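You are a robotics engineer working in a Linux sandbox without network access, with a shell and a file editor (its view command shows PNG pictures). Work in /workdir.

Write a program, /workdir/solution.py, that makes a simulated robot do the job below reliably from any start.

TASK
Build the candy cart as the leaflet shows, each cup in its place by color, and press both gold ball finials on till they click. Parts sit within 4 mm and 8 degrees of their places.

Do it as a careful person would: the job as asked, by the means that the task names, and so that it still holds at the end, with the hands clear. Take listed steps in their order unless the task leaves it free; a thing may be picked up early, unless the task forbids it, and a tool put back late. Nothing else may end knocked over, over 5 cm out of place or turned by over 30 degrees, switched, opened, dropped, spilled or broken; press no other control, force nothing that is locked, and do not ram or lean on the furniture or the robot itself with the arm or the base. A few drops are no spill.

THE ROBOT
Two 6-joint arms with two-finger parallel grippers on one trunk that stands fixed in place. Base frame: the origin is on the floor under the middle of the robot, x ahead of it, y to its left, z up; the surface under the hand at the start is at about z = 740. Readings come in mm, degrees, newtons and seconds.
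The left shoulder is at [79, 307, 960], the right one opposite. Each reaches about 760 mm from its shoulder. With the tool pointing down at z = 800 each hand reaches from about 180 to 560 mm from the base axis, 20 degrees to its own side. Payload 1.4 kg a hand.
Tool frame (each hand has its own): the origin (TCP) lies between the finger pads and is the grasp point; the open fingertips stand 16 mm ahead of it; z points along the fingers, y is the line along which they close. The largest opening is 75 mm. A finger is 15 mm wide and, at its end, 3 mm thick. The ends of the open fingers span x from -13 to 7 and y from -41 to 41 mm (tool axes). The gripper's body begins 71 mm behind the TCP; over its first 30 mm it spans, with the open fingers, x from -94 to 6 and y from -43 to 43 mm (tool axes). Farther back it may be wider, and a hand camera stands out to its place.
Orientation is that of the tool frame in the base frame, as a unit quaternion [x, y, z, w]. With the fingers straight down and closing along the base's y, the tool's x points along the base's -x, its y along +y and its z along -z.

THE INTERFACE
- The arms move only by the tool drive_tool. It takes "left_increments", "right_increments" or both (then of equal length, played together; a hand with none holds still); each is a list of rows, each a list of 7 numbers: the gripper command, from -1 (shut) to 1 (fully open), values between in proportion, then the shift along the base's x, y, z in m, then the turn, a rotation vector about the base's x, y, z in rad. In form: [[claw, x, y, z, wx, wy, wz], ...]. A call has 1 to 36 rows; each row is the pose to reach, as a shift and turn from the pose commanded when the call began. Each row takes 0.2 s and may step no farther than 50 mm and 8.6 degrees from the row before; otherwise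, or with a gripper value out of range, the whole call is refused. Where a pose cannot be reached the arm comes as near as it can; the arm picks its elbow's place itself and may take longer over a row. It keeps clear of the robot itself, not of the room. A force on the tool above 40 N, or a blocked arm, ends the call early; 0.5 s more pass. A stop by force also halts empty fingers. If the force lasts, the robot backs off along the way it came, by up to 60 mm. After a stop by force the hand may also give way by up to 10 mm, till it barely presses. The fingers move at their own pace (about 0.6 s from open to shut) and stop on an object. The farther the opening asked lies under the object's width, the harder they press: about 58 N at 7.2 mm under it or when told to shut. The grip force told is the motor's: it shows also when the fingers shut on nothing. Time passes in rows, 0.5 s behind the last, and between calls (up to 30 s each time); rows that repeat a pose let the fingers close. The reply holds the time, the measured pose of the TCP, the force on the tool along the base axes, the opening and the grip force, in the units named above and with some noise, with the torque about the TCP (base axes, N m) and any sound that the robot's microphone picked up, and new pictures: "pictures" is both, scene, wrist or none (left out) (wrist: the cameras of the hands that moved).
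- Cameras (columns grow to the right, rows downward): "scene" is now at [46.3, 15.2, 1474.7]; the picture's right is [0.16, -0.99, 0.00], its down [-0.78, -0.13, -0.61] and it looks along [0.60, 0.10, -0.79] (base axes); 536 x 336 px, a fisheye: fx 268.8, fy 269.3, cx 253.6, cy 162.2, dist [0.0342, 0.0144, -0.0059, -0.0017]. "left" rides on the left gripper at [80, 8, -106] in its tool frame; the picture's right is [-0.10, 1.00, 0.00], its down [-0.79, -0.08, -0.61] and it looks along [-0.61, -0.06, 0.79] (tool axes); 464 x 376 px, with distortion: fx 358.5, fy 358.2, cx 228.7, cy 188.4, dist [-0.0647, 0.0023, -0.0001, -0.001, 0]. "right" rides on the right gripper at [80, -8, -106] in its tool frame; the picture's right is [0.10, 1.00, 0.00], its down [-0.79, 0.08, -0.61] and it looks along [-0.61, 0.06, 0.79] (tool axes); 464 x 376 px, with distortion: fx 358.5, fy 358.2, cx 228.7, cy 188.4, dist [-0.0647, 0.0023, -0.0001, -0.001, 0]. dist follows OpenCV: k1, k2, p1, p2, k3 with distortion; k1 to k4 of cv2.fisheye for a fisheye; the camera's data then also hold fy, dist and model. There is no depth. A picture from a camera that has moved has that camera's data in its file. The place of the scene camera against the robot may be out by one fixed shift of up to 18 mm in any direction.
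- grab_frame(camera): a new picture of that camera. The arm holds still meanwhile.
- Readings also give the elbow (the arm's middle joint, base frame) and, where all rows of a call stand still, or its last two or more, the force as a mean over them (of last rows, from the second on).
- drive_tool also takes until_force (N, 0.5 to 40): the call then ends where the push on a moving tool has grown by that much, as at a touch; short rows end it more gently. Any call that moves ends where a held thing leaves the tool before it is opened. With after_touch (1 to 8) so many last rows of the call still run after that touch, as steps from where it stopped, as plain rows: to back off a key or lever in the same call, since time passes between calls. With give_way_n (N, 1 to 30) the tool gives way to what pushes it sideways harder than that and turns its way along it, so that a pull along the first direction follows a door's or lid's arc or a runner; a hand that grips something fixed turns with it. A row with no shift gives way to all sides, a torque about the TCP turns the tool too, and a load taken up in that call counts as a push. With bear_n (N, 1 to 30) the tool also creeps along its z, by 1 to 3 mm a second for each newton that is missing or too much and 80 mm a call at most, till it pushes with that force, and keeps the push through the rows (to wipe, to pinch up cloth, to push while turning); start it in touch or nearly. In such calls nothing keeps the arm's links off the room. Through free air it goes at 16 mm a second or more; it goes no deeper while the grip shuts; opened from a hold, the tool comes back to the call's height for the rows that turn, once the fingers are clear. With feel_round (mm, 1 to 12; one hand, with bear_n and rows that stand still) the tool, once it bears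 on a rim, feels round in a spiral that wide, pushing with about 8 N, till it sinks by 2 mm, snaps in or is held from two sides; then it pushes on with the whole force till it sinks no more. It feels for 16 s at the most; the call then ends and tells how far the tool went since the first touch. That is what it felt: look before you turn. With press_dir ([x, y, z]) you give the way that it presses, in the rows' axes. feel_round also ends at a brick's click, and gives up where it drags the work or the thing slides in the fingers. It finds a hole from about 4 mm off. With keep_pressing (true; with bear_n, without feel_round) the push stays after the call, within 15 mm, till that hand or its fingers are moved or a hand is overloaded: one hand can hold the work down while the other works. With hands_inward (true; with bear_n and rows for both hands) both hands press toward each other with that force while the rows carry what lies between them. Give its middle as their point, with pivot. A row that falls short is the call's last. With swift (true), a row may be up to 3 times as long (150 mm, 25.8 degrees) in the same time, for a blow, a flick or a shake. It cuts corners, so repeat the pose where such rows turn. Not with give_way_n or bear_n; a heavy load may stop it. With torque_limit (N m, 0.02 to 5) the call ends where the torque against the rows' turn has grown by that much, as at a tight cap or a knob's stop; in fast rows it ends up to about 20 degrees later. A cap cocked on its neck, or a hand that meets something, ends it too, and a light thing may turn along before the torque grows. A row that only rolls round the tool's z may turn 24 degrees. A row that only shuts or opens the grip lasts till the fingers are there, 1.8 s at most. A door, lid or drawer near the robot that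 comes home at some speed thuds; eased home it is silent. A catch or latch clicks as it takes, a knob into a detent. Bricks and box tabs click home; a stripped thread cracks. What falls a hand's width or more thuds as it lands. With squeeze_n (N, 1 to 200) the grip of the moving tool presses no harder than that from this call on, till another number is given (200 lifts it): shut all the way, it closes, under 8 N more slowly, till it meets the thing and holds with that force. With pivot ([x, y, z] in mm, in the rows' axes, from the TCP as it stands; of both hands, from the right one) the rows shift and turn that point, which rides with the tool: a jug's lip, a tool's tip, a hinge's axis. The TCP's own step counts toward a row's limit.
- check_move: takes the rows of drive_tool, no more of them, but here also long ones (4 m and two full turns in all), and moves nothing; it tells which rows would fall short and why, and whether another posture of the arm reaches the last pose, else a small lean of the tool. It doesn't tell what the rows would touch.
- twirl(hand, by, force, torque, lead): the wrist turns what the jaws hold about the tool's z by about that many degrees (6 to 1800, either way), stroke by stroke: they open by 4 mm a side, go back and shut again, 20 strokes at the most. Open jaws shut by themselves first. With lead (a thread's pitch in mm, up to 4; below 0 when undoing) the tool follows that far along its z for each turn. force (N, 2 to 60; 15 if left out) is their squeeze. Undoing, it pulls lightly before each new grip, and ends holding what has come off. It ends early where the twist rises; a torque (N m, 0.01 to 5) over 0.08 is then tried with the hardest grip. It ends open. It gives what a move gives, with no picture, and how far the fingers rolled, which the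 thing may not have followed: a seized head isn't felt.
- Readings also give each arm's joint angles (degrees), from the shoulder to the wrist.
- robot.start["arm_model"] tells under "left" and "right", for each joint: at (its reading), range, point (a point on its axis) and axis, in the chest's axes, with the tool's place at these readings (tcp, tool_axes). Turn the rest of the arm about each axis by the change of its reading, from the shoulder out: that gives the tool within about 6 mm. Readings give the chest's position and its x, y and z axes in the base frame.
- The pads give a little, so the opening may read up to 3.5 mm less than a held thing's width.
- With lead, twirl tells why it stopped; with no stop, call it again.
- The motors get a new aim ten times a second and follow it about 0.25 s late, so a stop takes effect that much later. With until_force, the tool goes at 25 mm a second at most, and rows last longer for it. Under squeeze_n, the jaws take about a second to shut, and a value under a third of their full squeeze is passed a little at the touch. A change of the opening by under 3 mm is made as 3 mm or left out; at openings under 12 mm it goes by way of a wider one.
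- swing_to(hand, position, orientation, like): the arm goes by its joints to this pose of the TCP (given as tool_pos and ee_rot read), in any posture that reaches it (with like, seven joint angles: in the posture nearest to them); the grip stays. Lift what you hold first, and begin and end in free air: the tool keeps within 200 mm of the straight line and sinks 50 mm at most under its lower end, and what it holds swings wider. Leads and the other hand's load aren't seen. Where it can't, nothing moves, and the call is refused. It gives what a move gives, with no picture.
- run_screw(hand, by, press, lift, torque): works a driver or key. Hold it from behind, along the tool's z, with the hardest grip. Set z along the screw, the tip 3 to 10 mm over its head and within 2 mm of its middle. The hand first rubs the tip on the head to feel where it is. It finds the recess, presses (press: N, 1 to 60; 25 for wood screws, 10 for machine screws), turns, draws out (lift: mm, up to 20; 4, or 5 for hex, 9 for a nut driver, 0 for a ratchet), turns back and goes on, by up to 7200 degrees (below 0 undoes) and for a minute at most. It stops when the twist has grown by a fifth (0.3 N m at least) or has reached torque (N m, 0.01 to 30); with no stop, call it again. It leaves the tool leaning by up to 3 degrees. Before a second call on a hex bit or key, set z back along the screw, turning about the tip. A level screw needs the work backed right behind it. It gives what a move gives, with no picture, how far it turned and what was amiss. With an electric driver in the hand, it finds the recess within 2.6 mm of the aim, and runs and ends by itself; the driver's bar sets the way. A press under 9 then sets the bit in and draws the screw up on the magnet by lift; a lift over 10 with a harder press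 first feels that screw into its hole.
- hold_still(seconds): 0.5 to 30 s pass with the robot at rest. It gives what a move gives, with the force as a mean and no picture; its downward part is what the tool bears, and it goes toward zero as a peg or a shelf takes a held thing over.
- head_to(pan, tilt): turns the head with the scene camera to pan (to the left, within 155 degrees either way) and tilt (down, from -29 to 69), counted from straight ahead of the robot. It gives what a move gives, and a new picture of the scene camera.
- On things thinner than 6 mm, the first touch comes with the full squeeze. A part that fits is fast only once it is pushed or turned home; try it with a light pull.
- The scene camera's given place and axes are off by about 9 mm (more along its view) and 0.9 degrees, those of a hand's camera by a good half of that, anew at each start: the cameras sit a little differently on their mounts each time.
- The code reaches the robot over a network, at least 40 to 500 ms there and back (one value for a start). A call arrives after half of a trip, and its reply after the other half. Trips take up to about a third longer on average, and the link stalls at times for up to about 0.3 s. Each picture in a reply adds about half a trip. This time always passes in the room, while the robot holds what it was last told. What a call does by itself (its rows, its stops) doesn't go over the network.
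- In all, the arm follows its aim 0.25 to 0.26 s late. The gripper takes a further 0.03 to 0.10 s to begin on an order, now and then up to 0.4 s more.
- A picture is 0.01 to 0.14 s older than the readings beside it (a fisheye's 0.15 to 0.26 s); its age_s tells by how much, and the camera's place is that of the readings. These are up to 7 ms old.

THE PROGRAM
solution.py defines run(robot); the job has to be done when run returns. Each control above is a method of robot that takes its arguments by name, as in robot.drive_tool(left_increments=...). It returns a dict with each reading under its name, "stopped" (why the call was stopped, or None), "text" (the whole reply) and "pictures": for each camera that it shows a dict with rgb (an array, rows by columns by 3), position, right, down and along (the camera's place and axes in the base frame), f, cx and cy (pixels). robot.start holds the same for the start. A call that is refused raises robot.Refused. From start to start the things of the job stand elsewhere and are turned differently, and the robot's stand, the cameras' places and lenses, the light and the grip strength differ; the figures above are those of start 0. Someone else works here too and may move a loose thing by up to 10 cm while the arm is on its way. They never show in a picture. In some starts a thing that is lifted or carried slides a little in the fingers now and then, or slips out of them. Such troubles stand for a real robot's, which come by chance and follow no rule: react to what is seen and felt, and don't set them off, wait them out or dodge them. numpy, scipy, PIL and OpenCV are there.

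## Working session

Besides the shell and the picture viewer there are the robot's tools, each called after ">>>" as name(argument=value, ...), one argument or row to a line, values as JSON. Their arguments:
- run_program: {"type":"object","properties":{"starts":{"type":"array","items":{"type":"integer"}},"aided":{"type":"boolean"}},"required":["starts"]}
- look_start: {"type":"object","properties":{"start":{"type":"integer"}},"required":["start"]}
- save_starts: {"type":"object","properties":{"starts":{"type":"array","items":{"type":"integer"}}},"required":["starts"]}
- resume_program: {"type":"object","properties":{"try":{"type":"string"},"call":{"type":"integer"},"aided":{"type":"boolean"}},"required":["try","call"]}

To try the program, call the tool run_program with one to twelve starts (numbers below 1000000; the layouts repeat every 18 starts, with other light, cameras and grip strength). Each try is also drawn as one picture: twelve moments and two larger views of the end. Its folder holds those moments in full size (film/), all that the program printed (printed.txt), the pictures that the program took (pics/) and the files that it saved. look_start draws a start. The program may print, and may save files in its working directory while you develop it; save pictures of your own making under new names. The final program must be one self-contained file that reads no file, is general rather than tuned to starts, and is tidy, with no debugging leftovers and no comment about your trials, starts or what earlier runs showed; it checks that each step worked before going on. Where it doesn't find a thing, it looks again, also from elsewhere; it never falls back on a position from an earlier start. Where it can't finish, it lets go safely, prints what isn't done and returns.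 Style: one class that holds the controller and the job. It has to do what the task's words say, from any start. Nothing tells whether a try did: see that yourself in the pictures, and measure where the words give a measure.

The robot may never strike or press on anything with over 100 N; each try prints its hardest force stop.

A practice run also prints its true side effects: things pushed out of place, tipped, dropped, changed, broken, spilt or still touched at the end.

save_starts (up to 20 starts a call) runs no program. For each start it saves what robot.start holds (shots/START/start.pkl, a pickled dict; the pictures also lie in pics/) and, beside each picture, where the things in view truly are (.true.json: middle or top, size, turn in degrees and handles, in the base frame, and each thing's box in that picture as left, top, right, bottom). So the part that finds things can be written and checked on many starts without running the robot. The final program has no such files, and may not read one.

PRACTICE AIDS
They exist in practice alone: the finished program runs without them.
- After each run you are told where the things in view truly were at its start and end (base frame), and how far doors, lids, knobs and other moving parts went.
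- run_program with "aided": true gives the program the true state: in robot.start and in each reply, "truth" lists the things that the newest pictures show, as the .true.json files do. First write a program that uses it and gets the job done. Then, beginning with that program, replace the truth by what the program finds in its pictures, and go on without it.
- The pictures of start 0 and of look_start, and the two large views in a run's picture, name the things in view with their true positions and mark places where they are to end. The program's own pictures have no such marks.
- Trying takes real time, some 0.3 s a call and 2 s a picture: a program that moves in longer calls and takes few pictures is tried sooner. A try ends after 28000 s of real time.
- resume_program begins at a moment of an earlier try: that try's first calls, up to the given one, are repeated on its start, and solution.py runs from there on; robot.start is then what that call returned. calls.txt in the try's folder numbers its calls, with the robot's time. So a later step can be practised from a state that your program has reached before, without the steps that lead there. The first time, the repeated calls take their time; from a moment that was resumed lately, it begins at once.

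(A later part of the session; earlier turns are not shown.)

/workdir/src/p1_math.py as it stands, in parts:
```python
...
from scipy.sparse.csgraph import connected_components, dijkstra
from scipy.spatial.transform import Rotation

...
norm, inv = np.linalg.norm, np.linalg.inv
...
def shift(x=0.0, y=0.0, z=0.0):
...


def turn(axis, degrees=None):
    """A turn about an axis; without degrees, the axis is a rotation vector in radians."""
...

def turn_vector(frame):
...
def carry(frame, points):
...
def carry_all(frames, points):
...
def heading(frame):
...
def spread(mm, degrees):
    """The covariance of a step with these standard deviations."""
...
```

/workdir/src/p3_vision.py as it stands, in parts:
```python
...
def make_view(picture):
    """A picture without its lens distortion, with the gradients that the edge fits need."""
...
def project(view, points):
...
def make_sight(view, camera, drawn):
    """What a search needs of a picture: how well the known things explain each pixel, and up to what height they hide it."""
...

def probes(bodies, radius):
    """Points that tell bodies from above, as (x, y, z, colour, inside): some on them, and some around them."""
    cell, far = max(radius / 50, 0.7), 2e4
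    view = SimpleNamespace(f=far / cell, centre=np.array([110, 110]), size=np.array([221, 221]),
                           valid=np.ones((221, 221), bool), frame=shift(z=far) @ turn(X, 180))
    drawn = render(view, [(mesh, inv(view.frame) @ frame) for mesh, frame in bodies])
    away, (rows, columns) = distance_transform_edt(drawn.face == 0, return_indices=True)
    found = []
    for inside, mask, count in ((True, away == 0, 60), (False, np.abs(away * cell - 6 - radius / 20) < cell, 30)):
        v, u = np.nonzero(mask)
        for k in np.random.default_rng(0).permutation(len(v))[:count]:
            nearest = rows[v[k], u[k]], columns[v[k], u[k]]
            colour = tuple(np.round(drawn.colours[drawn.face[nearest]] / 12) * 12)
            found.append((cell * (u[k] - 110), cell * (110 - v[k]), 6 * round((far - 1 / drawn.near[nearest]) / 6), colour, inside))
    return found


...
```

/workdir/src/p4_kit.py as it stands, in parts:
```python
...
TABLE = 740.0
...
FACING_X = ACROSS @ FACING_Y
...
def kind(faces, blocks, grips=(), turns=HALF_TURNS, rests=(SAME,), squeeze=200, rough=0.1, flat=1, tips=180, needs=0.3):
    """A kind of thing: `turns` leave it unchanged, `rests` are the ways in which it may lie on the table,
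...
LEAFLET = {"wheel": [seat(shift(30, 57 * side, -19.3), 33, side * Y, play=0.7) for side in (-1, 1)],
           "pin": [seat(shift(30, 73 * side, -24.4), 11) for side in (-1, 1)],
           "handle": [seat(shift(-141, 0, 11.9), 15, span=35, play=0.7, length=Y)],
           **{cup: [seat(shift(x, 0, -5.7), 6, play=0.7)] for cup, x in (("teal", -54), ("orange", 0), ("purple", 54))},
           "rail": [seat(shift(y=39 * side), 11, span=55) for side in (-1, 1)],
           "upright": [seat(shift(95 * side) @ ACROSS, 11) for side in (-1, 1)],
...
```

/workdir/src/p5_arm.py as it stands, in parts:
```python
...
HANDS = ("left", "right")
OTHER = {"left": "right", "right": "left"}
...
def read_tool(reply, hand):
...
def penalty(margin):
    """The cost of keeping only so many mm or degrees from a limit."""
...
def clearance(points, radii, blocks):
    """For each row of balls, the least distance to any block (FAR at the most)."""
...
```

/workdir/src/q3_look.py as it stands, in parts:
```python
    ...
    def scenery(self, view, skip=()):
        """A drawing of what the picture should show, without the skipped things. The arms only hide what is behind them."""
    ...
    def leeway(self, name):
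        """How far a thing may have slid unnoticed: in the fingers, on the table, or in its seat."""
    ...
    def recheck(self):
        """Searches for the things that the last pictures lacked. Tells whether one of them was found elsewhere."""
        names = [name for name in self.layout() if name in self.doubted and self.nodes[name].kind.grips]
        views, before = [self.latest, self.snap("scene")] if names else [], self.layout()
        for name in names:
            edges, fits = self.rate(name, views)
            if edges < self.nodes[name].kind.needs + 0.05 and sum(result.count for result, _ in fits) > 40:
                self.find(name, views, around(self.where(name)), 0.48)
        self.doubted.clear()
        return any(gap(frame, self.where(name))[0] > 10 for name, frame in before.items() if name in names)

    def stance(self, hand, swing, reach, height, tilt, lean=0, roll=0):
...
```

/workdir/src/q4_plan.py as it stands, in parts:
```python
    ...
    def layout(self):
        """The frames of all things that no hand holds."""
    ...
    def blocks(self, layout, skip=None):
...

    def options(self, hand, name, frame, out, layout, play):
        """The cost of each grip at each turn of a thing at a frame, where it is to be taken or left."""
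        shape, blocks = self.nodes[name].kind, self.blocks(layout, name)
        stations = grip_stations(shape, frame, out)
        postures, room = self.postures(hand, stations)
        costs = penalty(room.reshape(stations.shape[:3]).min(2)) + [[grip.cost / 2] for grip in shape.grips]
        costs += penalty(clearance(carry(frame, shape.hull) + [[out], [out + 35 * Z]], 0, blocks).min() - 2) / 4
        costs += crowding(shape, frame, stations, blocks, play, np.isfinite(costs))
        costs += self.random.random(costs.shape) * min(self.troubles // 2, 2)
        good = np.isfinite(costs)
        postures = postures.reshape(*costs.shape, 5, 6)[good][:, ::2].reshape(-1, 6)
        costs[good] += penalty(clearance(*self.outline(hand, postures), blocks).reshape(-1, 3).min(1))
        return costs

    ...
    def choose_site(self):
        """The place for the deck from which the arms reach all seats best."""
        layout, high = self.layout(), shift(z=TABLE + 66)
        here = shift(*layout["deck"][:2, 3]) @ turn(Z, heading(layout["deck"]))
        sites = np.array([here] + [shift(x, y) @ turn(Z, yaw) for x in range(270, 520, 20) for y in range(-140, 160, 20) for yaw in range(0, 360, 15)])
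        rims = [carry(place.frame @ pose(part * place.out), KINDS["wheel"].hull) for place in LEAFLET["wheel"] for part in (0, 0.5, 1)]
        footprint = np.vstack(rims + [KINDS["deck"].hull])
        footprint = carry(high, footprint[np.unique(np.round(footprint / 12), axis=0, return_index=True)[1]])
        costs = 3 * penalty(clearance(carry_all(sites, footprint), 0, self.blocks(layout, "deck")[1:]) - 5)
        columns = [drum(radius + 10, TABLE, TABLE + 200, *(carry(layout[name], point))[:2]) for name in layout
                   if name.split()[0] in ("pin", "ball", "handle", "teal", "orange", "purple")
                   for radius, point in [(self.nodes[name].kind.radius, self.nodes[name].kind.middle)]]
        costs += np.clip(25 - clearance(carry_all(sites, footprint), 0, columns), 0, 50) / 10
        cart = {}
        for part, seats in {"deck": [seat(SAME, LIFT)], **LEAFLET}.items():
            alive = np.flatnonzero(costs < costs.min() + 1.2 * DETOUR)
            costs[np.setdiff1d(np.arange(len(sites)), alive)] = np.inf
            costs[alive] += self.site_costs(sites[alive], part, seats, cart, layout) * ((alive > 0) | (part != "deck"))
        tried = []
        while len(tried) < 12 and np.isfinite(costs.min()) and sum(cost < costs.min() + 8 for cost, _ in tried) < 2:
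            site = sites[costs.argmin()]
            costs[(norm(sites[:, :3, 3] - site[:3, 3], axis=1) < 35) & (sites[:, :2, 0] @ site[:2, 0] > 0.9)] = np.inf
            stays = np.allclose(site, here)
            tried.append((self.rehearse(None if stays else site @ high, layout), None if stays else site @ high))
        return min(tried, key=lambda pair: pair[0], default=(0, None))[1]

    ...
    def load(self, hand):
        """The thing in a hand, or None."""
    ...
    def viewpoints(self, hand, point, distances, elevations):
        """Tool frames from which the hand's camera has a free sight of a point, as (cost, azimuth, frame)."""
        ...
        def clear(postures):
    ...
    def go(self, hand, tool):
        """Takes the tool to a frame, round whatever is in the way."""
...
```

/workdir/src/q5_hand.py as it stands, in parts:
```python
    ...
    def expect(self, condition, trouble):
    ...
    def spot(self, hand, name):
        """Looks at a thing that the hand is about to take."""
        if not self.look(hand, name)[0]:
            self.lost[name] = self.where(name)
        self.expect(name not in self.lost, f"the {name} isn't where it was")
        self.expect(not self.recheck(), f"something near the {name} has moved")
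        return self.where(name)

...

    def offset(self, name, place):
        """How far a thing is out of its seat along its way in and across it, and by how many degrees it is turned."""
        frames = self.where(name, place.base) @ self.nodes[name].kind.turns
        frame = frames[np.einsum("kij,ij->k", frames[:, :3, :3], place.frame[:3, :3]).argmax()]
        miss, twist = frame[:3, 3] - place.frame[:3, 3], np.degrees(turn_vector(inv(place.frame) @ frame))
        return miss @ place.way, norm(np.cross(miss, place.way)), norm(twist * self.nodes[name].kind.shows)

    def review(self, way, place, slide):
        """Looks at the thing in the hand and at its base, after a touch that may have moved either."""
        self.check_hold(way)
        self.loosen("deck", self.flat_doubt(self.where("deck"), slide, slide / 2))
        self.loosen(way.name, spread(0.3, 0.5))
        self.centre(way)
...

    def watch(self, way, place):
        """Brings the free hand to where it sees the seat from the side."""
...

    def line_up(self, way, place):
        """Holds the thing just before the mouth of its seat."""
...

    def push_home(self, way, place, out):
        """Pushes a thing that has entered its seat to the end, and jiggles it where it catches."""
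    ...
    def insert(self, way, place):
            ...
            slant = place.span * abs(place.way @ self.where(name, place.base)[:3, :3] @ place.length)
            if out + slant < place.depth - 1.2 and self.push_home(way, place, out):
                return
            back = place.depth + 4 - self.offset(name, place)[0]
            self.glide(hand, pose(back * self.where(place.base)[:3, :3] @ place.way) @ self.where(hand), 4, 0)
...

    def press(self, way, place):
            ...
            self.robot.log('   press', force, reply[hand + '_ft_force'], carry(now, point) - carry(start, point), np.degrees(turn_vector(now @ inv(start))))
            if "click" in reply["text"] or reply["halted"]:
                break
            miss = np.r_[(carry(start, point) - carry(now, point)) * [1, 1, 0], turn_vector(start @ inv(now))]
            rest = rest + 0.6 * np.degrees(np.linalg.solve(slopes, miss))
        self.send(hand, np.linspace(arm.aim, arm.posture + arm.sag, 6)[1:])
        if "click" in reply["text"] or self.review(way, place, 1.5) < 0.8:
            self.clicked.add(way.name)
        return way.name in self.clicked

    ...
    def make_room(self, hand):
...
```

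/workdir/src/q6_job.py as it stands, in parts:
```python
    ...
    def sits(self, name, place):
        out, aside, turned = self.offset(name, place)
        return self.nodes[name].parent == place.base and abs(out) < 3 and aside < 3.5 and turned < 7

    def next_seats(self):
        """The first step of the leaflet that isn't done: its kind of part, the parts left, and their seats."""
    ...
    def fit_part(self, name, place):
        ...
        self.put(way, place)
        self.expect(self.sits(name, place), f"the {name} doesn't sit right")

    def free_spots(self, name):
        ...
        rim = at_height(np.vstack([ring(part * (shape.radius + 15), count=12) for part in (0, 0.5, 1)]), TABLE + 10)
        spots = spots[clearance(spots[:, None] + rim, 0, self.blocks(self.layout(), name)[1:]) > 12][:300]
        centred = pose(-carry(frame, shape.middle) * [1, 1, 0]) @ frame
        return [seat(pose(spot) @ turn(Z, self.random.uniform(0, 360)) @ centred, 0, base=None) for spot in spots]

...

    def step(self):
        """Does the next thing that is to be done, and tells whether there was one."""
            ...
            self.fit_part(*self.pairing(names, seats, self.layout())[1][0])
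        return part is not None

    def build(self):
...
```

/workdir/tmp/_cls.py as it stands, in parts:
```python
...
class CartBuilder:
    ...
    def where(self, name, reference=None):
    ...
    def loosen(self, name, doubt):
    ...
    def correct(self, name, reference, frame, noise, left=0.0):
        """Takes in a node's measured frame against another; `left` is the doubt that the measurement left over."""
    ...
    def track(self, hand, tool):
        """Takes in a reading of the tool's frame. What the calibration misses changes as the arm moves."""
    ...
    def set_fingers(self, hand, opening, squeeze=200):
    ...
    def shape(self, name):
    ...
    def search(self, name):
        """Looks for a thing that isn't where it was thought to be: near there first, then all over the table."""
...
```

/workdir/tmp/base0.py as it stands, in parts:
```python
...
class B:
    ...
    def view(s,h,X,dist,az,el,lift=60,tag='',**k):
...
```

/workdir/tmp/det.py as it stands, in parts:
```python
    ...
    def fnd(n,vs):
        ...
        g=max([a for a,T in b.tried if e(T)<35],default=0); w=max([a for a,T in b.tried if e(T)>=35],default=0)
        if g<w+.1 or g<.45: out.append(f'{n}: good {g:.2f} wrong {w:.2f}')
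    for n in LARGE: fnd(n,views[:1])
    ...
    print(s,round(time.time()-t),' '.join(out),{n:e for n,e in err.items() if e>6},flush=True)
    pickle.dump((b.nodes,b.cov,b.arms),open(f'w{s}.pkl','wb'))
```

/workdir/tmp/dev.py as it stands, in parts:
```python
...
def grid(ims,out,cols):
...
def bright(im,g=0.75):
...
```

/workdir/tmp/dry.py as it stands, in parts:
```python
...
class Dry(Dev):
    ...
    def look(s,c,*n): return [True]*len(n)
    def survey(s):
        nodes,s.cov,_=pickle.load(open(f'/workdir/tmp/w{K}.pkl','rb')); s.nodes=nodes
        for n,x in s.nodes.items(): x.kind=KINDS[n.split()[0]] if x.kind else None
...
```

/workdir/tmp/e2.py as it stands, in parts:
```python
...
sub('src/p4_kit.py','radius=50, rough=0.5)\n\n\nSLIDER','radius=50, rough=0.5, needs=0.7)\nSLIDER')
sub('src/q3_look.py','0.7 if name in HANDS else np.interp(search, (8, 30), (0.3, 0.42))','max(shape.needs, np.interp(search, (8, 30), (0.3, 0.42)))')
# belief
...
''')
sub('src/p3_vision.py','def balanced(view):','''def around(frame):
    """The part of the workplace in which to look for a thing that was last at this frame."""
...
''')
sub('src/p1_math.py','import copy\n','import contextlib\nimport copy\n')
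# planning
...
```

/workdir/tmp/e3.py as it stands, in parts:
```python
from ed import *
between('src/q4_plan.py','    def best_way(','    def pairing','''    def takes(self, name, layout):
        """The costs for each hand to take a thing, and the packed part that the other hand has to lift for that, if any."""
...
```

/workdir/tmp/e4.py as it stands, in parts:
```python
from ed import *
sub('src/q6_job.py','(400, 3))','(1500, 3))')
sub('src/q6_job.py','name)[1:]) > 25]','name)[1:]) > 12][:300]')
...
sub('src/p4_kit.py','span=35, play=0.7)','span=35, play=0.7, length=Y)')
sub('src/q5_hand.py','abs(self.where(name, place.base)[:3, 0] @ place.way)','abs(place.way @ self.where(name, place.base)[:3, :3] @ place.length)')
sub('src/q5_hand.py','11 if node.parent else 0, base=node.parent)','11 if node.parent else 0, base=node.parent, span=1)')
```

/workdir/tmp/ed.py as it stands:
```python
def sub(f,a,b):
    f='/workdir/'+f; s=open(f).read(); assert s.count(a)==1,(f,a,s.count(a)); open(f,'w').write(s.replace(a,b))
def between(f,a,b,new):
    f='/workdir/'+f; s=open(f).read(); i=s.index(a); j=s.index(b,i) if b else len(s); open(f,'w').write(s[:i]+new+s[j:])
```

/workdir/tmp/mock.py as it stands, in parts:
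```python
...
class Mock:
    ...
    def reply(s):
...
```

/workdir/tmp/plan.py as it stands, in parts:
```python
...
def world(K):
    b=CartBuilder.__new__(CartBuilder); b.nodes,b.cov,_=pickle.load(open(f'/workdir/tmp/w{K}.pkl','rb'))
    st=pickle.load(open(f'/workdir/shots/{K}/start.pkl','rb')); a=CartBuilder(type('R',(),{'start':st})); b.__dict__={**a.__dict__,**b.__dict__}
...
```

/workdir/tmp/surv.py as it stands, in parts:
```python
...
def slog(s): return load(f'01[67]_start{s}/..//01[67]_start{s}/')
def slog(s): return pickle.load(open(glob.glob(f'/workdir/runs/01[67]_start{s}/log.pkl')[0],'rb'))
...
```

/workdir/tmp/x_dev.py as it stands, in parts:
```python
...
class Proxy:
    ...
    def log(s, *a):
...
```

```bash
cd /workdir; cat > tmp/rep.py <<'E'
import sys,glob,re
for d in sorted(glob.glob(f'/workdir/runs/{sys.argv[1]}*')):
    try: L=open(d+'/dbg.txt').read().splitlines()
    except: continue
    out=[]
    for l in L:
        if '** put' in l:
            m=re.search(r'put (\w+) ?\d? (\w) (\w+) x(\d+) \[(.*)\]',l); v=[float(x) for x in m[5].split()]
            out.append(f"{m[1][:3]}{'' if m[3] in('deck','canopy') else '>'+m[3][:2]}{m[4] if m[4]!='1' else ''}"+(f"({m[5].strip()})" if (max(map(abs,v[:3]))>2 or v[3]>4) and m[3]!='None' else ''))
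        elif '!!' in l:
            l=re.sub(r'\s+',' ',l).replace('!! ','').replace('; the commanded pose is now the measured one','')
            out.append('click' if 'click' in l and 'None' in l else '\n   '+l[:170]+'\n  ')
        elif '** real' in l: out.append(l.split('**')[1])
    print(d.split('/')[-1],' '.join(out))
E
python3 tmp/rep.py 027; grep -B3 -A14 "press 3 " runs/027_start19/dbg.txt | cut -c1-170 | head -50; grep -v "==" runs/027_start20/dbg.txt | head -14 | cut -c1-200
```

```text
027_start19 dec>No0 whe whe pin pin han tea ora pur rai rai3 upr3(-0.3 -3.1 -1.1  1.) upr2(-0.1 -2.5 -0.7  0.7) can 
   [505] None {'heard': 'snap'} []
   bal 
   [548] None {'heard': 'snap'} []
   
   [555] stopped in row 3 (left hand): the arm was blocked (hand on something outside) {} []
   bal boa  real 1173 cpu 186
027_start20 
   [51] TROUBLE the deck isn't to be seen where it was put
   
   [53] None {'heard': 'thud, thud'} ['heard: thud, thud']
   
   [62] find deck 4 False [290. -40. 806.] -> [290. -40. 806.] [0. 0. 1.]
   
   [86] find deck 14 False [290. -40. 806.] -> [290. -40. 806.] [0. 0. 1.]
   
   [86] TROUBLE the deck is nowhere to be seen
   
   [97] find deck 4 False [290. -40. 806.] -> [290. -40. 806.] [0. 0. 1.]
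   
   [121] find deck 14 False [290. -40. 806.] -> [290. -40. 806.] [0. 0. 1.]
   
   [121] TROUBLE the deck is nowhere to be seen
   
   [132] find deck 4 False [290. -40. 806.] -> [290. -40. 806.] [0. 0. 1.]
   
   [156] find deck 14 False [290. -40. 806.] -> [290. -40. 806.] [0. 0. 1.]
   
   [156] TROUBLE the deck is nowhere to be seen
   
   [167] find deck 4 False [290. -40. 806.] -> [290. -40. 806.] [0. 0. 1.]
   
   [193] find deck 15 False [290. -40. 806.] -> [290. -40. 806.] [0. 0. 1.]
   
   [193] TROUBLE the deck is nowhere to be seen
   
   [204] find deck 4 False [290. -40. 806.] -> [290. -40. 806.] [0. 0. 1.]
   
   [226] find deck 13 False [290. -40. 806.] -> [290. -40. 806.] [0. 0. 1.]
   
   [226] TROUBLE the deck is nowhere to be seen
    real 456 cpu 147
027_start21 dec>No0 whe whe pin 
   [161] TROUBLE the pin 1 isn't to be seen where it was put
   han tea2 ora pur2 rai rai upr3 upr can2 
   [503] None {'heard': 'snap'} []
   
   [507] stopped in row 3 (right hand): the arm was blocked {} []
   bal 
   [571] stopped in row 3 (right hand): the arm was blocked {'heard': 'snap'} []
   bal3 boa2  real 1214 cpu 176
[489]  look r canopy:0.81/635/6/1.5 ball 2:0.70/52/0/0.2
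[494]  look r canopy:0.81/653/1/0.5 ball 2:0.70/52/0/0.1
[499]   seek 0 [ 0.2  0.6 12.4  1.2] -> [0.8 0.5 9.3 0.2]
[500]    press 3 [-0.7, -2.3, 1.4] [-0.6 -1.  -2. ] [-0.2  0.3  0. ]
[501]    press 6 [-0.6, -1.9, 1.5] [-0.9 -1.8 -8.4] [-0.8  0.8 -0. ]
[502]    press 9 [-0.4, -0.6, 7.2] [ 0.6 -1.2 -9.1] [-0.6  0.5 -0.1]
[503]    press 12 [1.4, 0.9, 10.6] [-0.  -0.1 -9.5] [-0.2  0.2  0. ]
[504]    press 15 [1.1, 1.0, 13.4] [-0.6 -0.2 -9.7] [-0.5  0.2  0.1]
[505] !! None {'heard': 'snap'} []
[505]    press 18 [0.7, 0.1, 14.3] [ -1.2  -0.8 -11.4] [-0.4  0.4  0. ]
[506]    press 21 [-0.7, 0.3, 16.0] [ -1.8  -1.1 -12.2] [-0.2  0.3  0.1]
[507]    press 24 [-1.0, -0.8, 18.2] [ -1.3  -1.6 -12.6] [-0.3  0.1 -0.1]
[508]    press 27 [-0.1, -0.5, 20.4] [ -2.   -1.  -12.8] [-0.3  0.2  0.1]
[509]    press 30 [-0.7, -1.3, 23.1] [ -1.8  -1.3 -14.2] [-0.3  0.5  0. ]
[510]    press 33 [-0.8, -1.1, 25.2] [  0.1  -0.6 -15.8] [-0.2  0.  -0. ]
[511]    press 36 [0.3, -0.9, 27.5] [ -0.1  -0.5 -19. ] [-0.5  0.3  0.1]
[513]  look r canopy:0.80/614/3/2.9 ball 2:0.53/53/0/0.6 deck:0.35/131/12/1.7
[513]   in hand [-0.3  0.   0.8  0.   0.6  0.6]
--
[533]  look l canopy:0.72/559/14/2.1 ball 1:0.54/57/0/0.6
[538]  look l canopy:0.70/585/1/0.4 ball 1:0.53/58/0/0.3
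[543]   seek 0 [-0.5 -0.  13.8  1. ] -> [-0.1 -0.8  6.9  0.1]
[544]    press 3 [-1.0, 0.9, 0.2] [-2.3  0.9 -3.2] [0.4 0.5 0.1]
[545]    press 6 [-3.0, 0.3, 3.1] [-1.9  1.  -6.5] [ 0.3  0.8 -0.1]
[546]    press 9 [1.0, 0.0, 8.7] [-1.4  0.8 -6.9] [0.3 0.5 0.1]
[547]    press 12 [0.3, 0.7, 9.6] [-0.4  0.4 -7.7] [ 0.4  0.2 -0. ]
[548] !! None {'heard': 'snap'} []
[548]    press 15 [-1.9, 0.9, 13.6] [-1.4  0.9 -9.4] [ 0.4  0.3 -0. ]
[549]    press 18 [0.5, 0.2, 16.8] [-0.9  1.8 -9.7] [0.2 0.2 0.1]
[550]    press 21 [-0.5, 1.1, 18.9] [ -2.1   2.1 -10.6] [0.4 0.4 0.1]
[551]    press 24 [-1.1, 1.6, 20.6] [ -3.6   2.  -12.4] [0.5 0.7 0.1]
[552]    press 27 [-1.4, 1.8, 24.1] [ -3.3   2.4 -16.5] [0.7 1.  0.1]
[553]    press 30 [-2.0, 2.1, 25.7] [ -2.6   2.9 -18.5] [0.7 0.9 0.1]
[554]    press 33 [-1.6, 3.1, 29.3] [ -0.6   3.5 -19.6] [0.5 0.3 0.4]
[555] !! stopped in row 3 (left hand): the arm was blocked (hand on something outside); the commanded pose is now the measured one {} []
[555]    press 36 [-1.2, 0.1, 7.1] [ 7.3  0.8 -8.9] [-0.5 -2.1  0.7]
[557]  look l canopy:0.65/698/102/6.2 canopy:0.68/705/3/6.1 ball 1:0.44/58/3/0.6
[30]   find rack 12 True [395.7 304.6 758. ] -> [395.7 304.6 758. ] [ 0. -0.  1.]
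[30]   find deck 12 True [648.9  33.5 806. ] -> [648.9  33.5 806. ] [0. 0. 1.]
[30]   find canopy 12 True [ 760.8 -319.8  757.3] -> [ 760.8 -319.8  757.3] [0. 0. 1.]
[30]  take deck right w17 cost 1.1 tilt 50 at [644.1   6.8 814.3]
[33]  look r deck:0.77/1078/7/3.6
[36]  look r deck:0.77/1059/12/1.4
[44]  look r deck:0.80/918/2/0.8
[44]   held 16.0 [ 1.6  0.   0.9  0.2 -0.7 -0.2]
[46]  look r deck:0.77/933/172/0.3 deck:0.80/927/0/0.2
[51]  look r deck:0.09/924/11/6.5 deck:0.08/894/7/22.4 wheel 1:0.11/106/1/0.7
[51] !! TROUBLE the deck isn't to be seen where it was put
[53] !! None {'heard': 'thud, thud'} ['heard: thud, thud']
[62] !! find deck 4 False [290. -40. 806.] -> [290. -40. 806.] [0. 0. 1.]
[86] !! find deck 14 False [290. -40. 806.] -> [290. -40. 806.] [0. 0. 1.]
```

View /workdir/runs/027_start20/film.png

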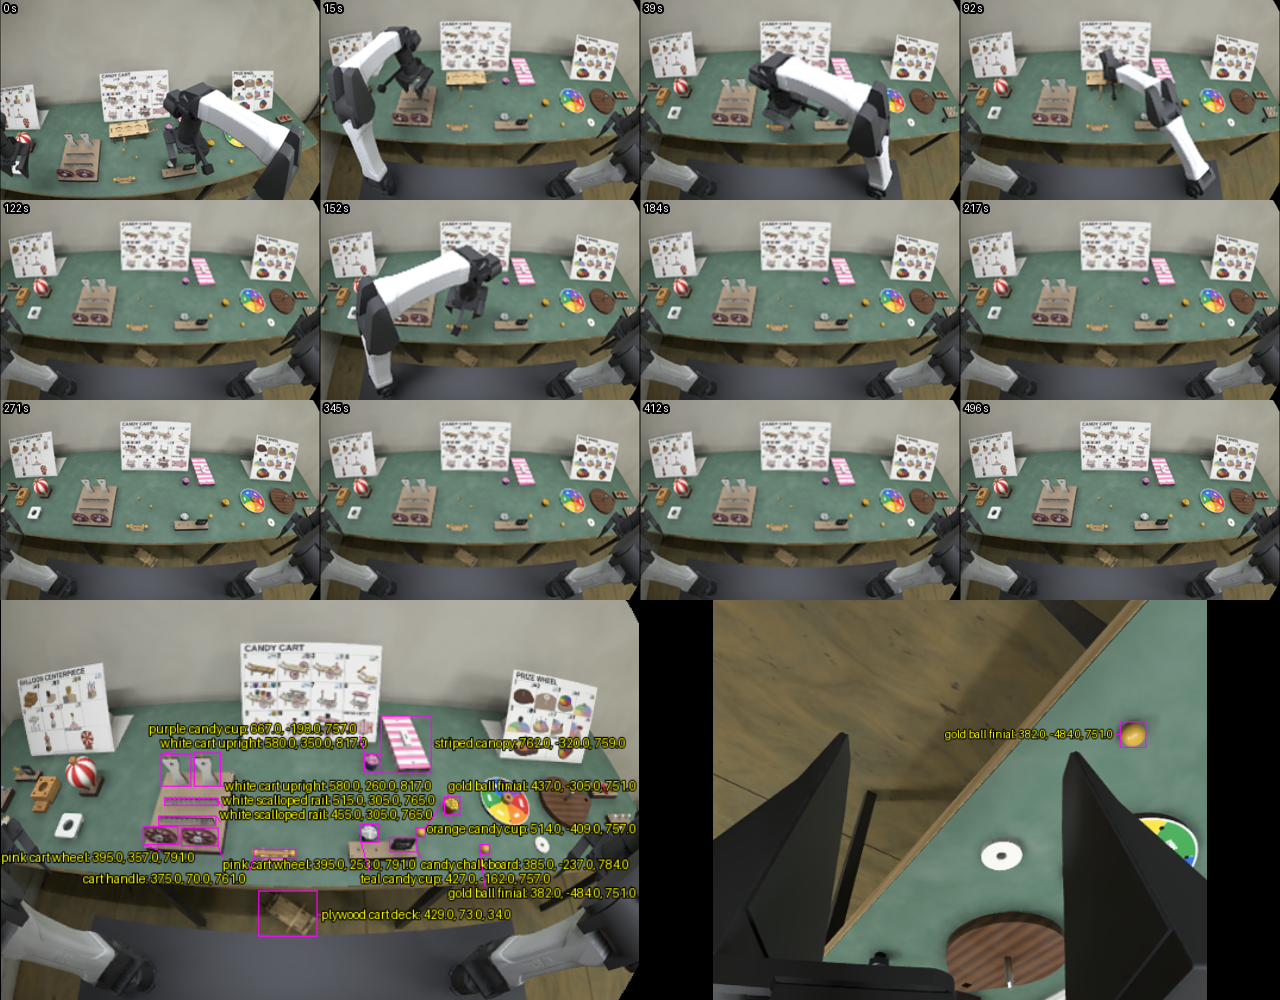

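```bash
cd /workdir/tmp; cat > end.py <<'E'
import sys,glob,cv2,numpy as np
ims=[]
for d in sorted(glob.glob(f'/workdir/runs/{sys.argv[1]}*')):
    if len(sys.argv)>2 and d.split('start')[-1] not in sys.argv[2:]: continue
    im=cv2.imread(sorted(glob.glob(d+'/film/*.png'))[-1]); h,w=im.shape[:2]
    ims.append(cv2.resize(im[int(h*.2):int(h*.75),int(w*.3):int(w*.7)],(480,int(480*h*.55/(w*.4))),interpolation=cv2.INTER_CUBIC))
cv2.imwrite('/tmp/see.png',np.hstack(ims)); print(h,w)
E
python3 end.py 027 19 21; ls /workdir/runs/027_start19 | grep -v pkl; grep -A12 "take pin 1" /workdir/runs/027_start21/dbg.txt | cut -c1-160
```

```text
400 640
calls.txt
dbg.txt
film
film.png
pics
printed.txt
solution.py
[135]  take pin 1 left w12.7 cost 2.3 tilt 10 at [285.4 -52.1 768.4]
[138]  look l pin 1:0.64/53/2/1.8
[141]  look l pin 1:0.57/56/3/2.2
[145]  look l pin 1:0.45/40/1/2.4
[145]   held 11.2 [-0.3  0.  -0.5 -0.  -0.9  0. ]
[147]  look l deck:0.80/864/34/6.2 pin 1:0.40/24/0/0.6
[149]  look l deck:0.88/484/10/1.7 pin 1:0.45/22/0/0.1
[154]   seek 0 [ 2.7  2.5 18.4  1.1] -> [0.1 2.6 7.5 0.6]
[155]   seek 0 [0.1 2.6 7.5 0.6] -> [0.3 3.  6.6 0.9]
[156]   seek 0 [0.3 3.  6.6 0.9] -> [ 0.4  0.9 -3.   0.4]
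[157]  look l deck:0.75/897/2/1.0 pin 1:0.00/0/0/0.0 wheel 2:0.76/378/26/0.3
[157]   in hand [ 0.2 -0.  -0.3  0.  -0.9 -0. ]
[161]  look l deck:0.70/919/4/1.6 pin 1:0.40/10/0/1.7 wheel 2:0.74/337/22/0.7
```

View /tmp/see.png

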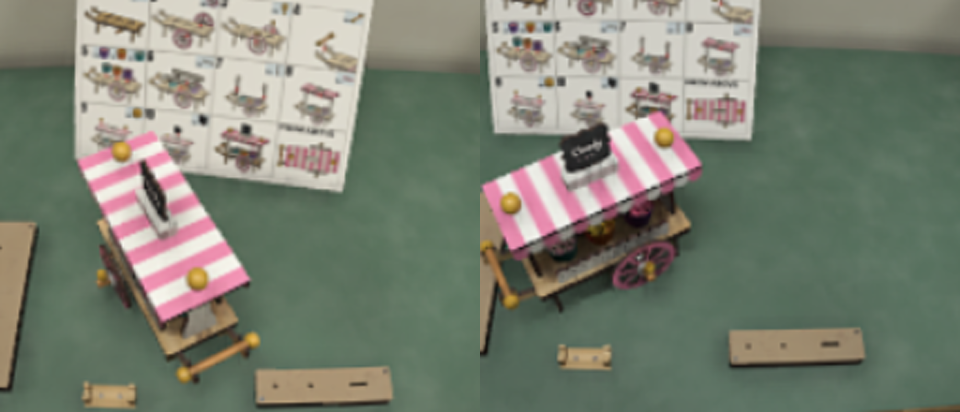

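```bash
cd /workdir/tmp; cat > a4.py <<'E'
from surv import *
from plan import world
ims=[]
for K in range(18):
    b=world(K); st,log=slog(K); v=make_view(log[0]['pictures']['scene']); F=b.where('leaflet',('scene','camera'))@turn(Y,30)@shift(z=153.5)@FACING_X
    xs=np.arange(215,-215,-1.); ys=np.arange(50,-153,-1.)
    P=np.stack([*np.meshgrid(xs,ys),np.zeros((len(ys),len(xs)))],-1); uv=project(v,carry(F,P)).astype(np.float32)
    im=bright(cv2.remap(v.image,uv,None,cv2.INTER_CUBIC),1.6)[...,::-1]; ims.append(np.ascontiguousarray(im[0:110,0:215]))
grid(ims,'/tmp/see.png',6)
E
OMP_NUM_THREADS=1 python3 a4.py
```

```text
(no output)
```

View /tmp/see.png

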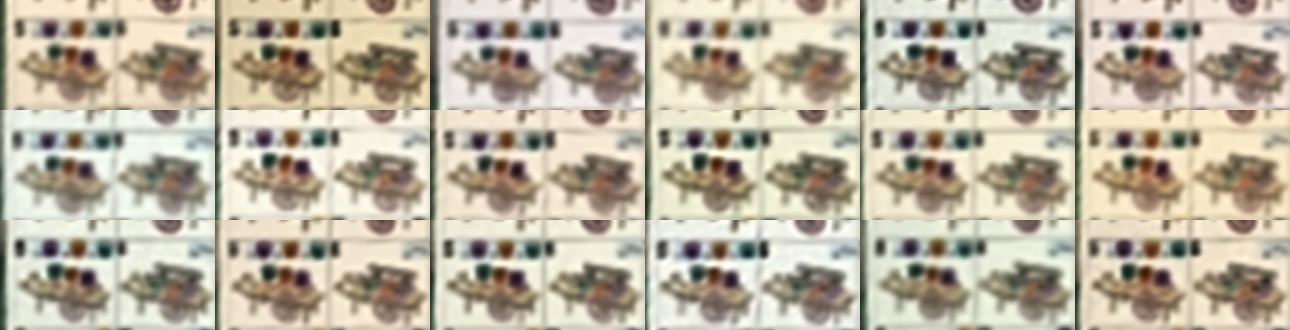

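```bash
cd /workdir/tmp; cat > e5.py <<'E'
from ed import *
sub('src/p3_vision.py','def probes(','''def table_outline(sight):
    """The part of the table that a picture shows, as rows (x, y, 1) that give a point's distance inside each edge."""
    grid = np.array([[5, 0, 100], [0, 5, -700], [0, 0, TABLE], [0, 0, 1.0]])
    green = np.float32((sight.tones[..., 1] - sight.tones[..., ::2].max(2) > 0.08) & (sight.heights < TABLE))
    green = cv2.warpPerspective(green, sight.lens @ grid, (160, 280), flags=cv2.WARP_INVERSE_MAP) > 0.5
    _, labels, sizes, _ = cv2.connectedComponentsWithStats(cv2.morphologyEx(np.uint8(green), cv2.MORPH_OPEN, np.ones((5, 5))))
    return -ConvexHull(np.argwhere(labels == 1 + sizes[1:, 4].argmax())[:, ::-1] * 5 + grid[:2, 2]).equations


def probes(''')
sub('src/p1_math.py','from scipy.spatial.transform','from scipy.spatial import ConvexHull\nfrom scipy.spatial.transform')
sub('src/q3_look.py','''        self.doubted.clear()

    def circle''','''        self.table = table_outline(make_sight(views[0], self.where(views[0].camera), self.scenery(views[0])))
        self.doubted.clear()

    def circle''')
sub('src/q4_plan.py','''    def options(self''','''    def inland(self, points):
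        """For each row of points, how far they keep inside the table's edges."""
        return (points[..., :2] @ self.table[:, :2].T + self.table[:, 2]).min((1, 2))

    def options(self''')
sub('src/q4_plan.py','''        columns = [''','''        costs += 3 * penalty(self.inland(carry_all(sites, np.array([(x, y, 0) for x in (-90, 90) for y in (-45, 45)]))) - 20)
        columns = [''')
sub('src/q4_plan.py','range(270, 520, 20)','range(270, 560, 20)')
sub('src/q6_job.py','''        spots = spots[clearance(spots[:, None] + rim, 0, self.blocks(self.layout(), name)[1:]) > 12][:300]
''','''        room = np.minimum(clearance(spots[:, None] + rim, 0, self.blocks(self.layout(), name)[1:]), self.inland(spots[:, None] + rim) - 20)
''')
sub('src/q6_job.py','for spot in spots]','for spot in spots[room > 12][:300]]')
sub('src/q5_hand.py','''            if "click" in reply["text"] or reply["halted"]:
                break
''','''            if reply.get("heard") or reply["halted"]:
                break
''')
sub('src/q5_hand.py','''        if "click" in reply["text"] or self.review(way, place, 1.5) < 0.8:
''','''        if any(sound in reply.get("heard", "") for sound in ("snap", "click")):
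''')
sub('src/q5_hand.py','''self.push_home(way, place, out):
                return
''','''self.push_home(way, place, out):
                return self.anchor(name, place)
''')
between('src/q5_hand.py','    def offset(','    def review','''    def nearest_turn(self, name, place):
        """Of the turns that leave a thing unchanged, the one that brings it nearest to its seat's frame."""
        turns = self.nodes[name].kind.turns
        return turns[np.einsum("kij,ij->k", (self.where(name, place.base) @ turns)[:, :3, :3], place.frame[:3, :3]).argmax()]

    def offset(self, name, place):
        """How far a thing is out of its seat along its way in and across it, and by how many degrees it is turned."""
        frame = self.where(name, place.base) @ self.nearest_turn(name, place)
        miss, twist = frame[:3, 3] - place.frame[:3, 3], np.degrees(turn_vector(inv(place.frame) @ frame))
        return miss @ place.way, norm(np.cross(miss, place.way)), norm(twist * self.nodes[name].kind.shows)

    def anchor(self, name, place):
        """Takes in that a thing has gone into its seat, which leaves it little play."""
        noise = spread(0.5 + 1.5 * np.abs(place.way), 2 + 90 * (1 - self.nodes[name].kind.shows))
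        if self.nodes[name].parent in HANDS:
            self.loosen(name, self.leeway(name) / 16)
        self.correct(name, place.base, place.frame @ inv(self.nearest_turn(name, place)), noise)

''')
sub('src/q5_hand.py','''            self.lost[name] = self.where(name)
        self.expect(name not in self.lost, f"the {name} isn't to be seen where it was put")
''','''            self.lost[name] = self.where(name)
''')
sub('src/q6_job.py','''self.expect(self.sits(name, place), f"the {name} doesn't sit right")''','''self.expect(name in self.lost or self.sits(name, place), f"the {name} doesn't sit right")''')
sub('src/q6_job.py','aside < 3.5 and','aside < 4.5 and')
sub('src/q6_job.py','''        return part is not None
''','''        else:
            return self.inspect()
        return True
''')
sub('src/q6_job.py','''    def step(self):''','''    def inspect(self):
        """Looks at the finished cart from its sides, and tells whether a part has to be fitted again."""
        for side, hand in enumerate(HANDS):
            self.make_room(hand)
            self.set_fingers(hand, 75)
            if self.view_from_side(hand, self.where("deck") @ shift(z=50), 1 - 2 * side):
                self.look(hand, "deck")
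                self.recheck()
        self.seats = {name: k for name, k in self.seats.items() if self.sits(name, LEAFLET[name.split()[0]][k])}
        return self.next_seats()[0] is not None

    def step(self):''')
between('src/q5_hand.py','    def watch(','    def line_up','''    def view_from_side(self, hand, frame, side=0):
        """Takes the hand to where it looks at a frame across its x axis, if it can; from the robot's left if `side` is 1."""
        def cost(view):
            across = np.cos(np.radians(view[1] - heading(frame)))
            return view[0] + 2 * across ** 2 + 2 * view[2][2, 2] ** 2 + side * np.sin(np.radians(view[1]))

        for _, _, tool in sorted(self.viewpoints(hand, frame[:3, 3], (250, 290, 330), (10, 20, 30, 45)), key=cost)[:3]:
            with contextlib.suppress(RuntimeError):
                self.go(hand, tool)
                return True
        return False

    def watch(self, way, place):
        """Brings the free hand to where it sees the seat from the side."""
        hand, mouth = OTHER[way.hand], self.where(place.base) @ place.frame
        if not self.load(hand):
            self.set_fingers(hand, 75)
            if self.view_from_side(hand, mouth @ shift(z=-30 * (way.name == "canopy"))):
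                way.cameras = [way.hand, hand]

''')
sub('tmp/det.py',"    err={","    b.table=table_outline(make_sight(views[0],b.where(views[0].camera),b.scenery(views[0]))); xs=np.arange(100,500.); print('edge',[xs[(b.inland(np.c_[xs,0*xs+y,0*xs][:,None])>0).argmax()]-W['rack'][0,3] for y in (-300,0,300)],W['rack'][0,3],end=' ')\n    err={")
sub('tmp/det.py',"(b.nodes,b.cov,b.arms)","(b.nodes,b.cov,b.table)")
sub('tmp/det.py',"if g<w+.1 or g<.45","if g<w or g<.45")
sub('tmp/plan.py',"b.nodes,b.cov,_=","b.nodes,b.cov,b.table=")
sub('tmp/dry.py',"nodes,s.cov,_=","nodes,s.cov,s.table=")
E
python3 e5.py; export OMP_NUM_THREADS=1; (python3 det.py 0 1 2 3 4 5 6 7 8 > o1.txt 2>&1 & python3 det.py 9 10 11 12 13 14 15 16 17 > o2.txt 2>&1; wait); cat o1.txt o2.txt | sed 's/np.float64//g'
```

```text
edge [(-52.0), (-56.0), (-61.0)] 245.0 0 35  {}
edge [(-94.0), (-94.0), (-92.0)] 295.0 1 38  {}
edge [(-295.0), (-89.0), (-89.0)] 395.0 2 34  {}
edge [(-93.0), (-94.0), (-94.0)] 345.0 3 36  {}
edge [(-91.0), (-94.0), (-92.0)] 345.0 4 33  {}
edge [(-94.0), (-93.0), (-91.0)] 345.0 5 31  {}
edge [(-93.0), (-94.0), (-94.0)] 345.0 6 35  {}
edge [(-92.0), (-94.0), (-92.0)] 345.0 7 37  {}
edge [(-295.0), (-89.0), (-89.0)] 395.0 8 33  {}
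edge [(-295.0), (-94.0), (-94.0)] 395.0 9 37  {}
edge [(-92.0), (-94.0), (-92.0)] 345.0 10 36  {}
edge [(-94.0), (-94.0), (-93.0)] 345.0 11 41  {}
edge [(-295.0), (-89.0), (-89.0)] 395.0 12 31  {}
edge [(-93.0), (-94.0), (-94.0)] 295.0 13 32  {}
edge [(-94.0), (-94.0), (-94.0)] 295.0 14 30  {'pin 2': 21}
edge [(-295.0), (-94.0), (-94.0)] 395.0 15 33  {}
edge [(-295.0), (-94.0), (-94.0)] 395.0 16 35  {}
edge [(-51.0), (-54.0), (-57.0)] 245.0 17 32  {}
```

```bash
cd /workdir/tmp; export OMP_NUM_THREADS=1; (python3 plan.py 0 1 2 3 4 5 6 7 8 > o1.txt 2>&1 & python3 plan.py 9 10 11 12 13 14 15 16 17 > o2.txt 2>&1; wait); cat o1.txt o2.txt | sed 's/array//'
```

```text
0 53s (([350., -40.]), -105) deck r1; pin 1 4
1 45s (([430.,  60.]), 30) deck r1
2 30s (([390.,  60.]), 90) deck l1; handle inf at [376.  70.] z1 take [0 0] leave [1 1]
3 27s (([470., 100.]), -60) deck l1; ball 2 4
4 38s (([490., 140.]), -165) deck l1
5 34s (([470., -20.]), 135) deck l1
6 39s (([450.,  40.]), 15) deck l1; ball 1 4
7 36s (([470.,  20.]), 180) deck l1; ball 2 4; ball 1 4
8 25s (([450.,   0.]), 0) deck l1; pin 1 inf at [ 415. -162.] z1 take [0 1] leave [1 0]; ball 1 4
9 37s (([430., -20.]), -105) deck l1
10 58s (([450.,  80.]), 180) deck l1; ball 1 4
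11 30s (([450.,  20.]), 15) deck l1; ball 2 4
12 30s (([510., -20.]), 165) deck r1; ball 2 4
13 39s (([450., 120.]), -165) deck l1
14 49s (([470.,   0.]), 180) deck l1; pin 2 inf at [ 308. -200.] z0 take [0 1] leave [1 0]; ball 1 4; ball 2 4
15 29s (([430.,  40.]), 0) deck l1; pin 2 inf at [414.  28.] z1 take [0 0] leave [0 1]; ball 1 4
16 20s (([470.,   0.]), 0) deck r1; pin 2 5; ball 1 4
17 63s (([390.,   0.]), -75) deck l1
```

```bash
cd /workdir/tmp; cat > e6.py <<'E'
from ed import *
sub('src/p3_vision.py','np.argwhere(labels == 1 + sizes[1:, 4].argmax())','np.argwhere((labels > 0) & (sizes[labels, 4] > 400))')
E
python3 e6.py; cat > a4.py <<'E'
from surv import *
from plan import world
ims=[]
for K in range(18):
    b=world(K); st,log=slog(K); v=make_view(log[0]['pictures']['scene']); v.camera=('scene','camera')
    for h in HANDS: b.track(h,read_tool(log[0],h))
    b.table=table_outline(make_sight(v,b.where(v.camera),b.scenery(v))); xs=np.arange(100,500.); print(K,[int(xs[(b.inland(np.c_[xs,0*xs+y,0*xs][:,None])>0).argmax()]-b.where('rack')[0,3]) for y in (-400,0,400)],end=' ')
    n,c,_=pickle.load(open(f'w{K}.pkl','rb')); pickle.dump((n,c,b.table),open(f'w{K}.pkl','wb'))
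E
export OMP_NUM_THREADS=1; python3 a4.py;  (python3 plan.py 2 8 9 > o1.txt 2>&1 & python3 plan.py 12 15 16 > o2.txt 2>&1; wait); cat o1.txt o2.txt | sed 's/array//'
```

```text
0 [-68, -66, -64] 1 [-94, -94, -91] 2 [-95, -94, -92] 3 [-90, -92, -92] 4 [-92, -94, -91] 5 [-93, -92, -90] 6 [-92, -93, -93] 7 [-94, -94, -92] 8 [-89, -89, -89] 9 [-94, -94, -93] 10 [-92, -94, -92] 11 [-94, -94, -92] 12 [-94, -93, -91] 13 [-93, -94, -93] 14 [-92, -93, -92] 15 [-94, -94, -94] 16 [-93, -93, -93] 17 [-77, -70, -63] 2 36s (([390.,  60.]), 90) deck l1; handle inf at [376.  70.] z1 take [0 0] leave [1 1]
8 25s (([450.,   0.]), 0) deck l1; pin 1 inf at [ 415. -162.] z1 take [0 1] leave [1 0]; ball 1 4
9 40s (([430., -20.]), -105) deck l1
12 32s (([510., -20.]), 165) deck r1; ball 2 4
15 28s (([430.,  40.]), 0) deck l1; pin 2 inf at [414.  28.] z1 take [0 0] leave [0 1]; ball 1 4
16 20s (([470.,   0.]), 0) deck r1; pin 2 5; ball 1 4
```

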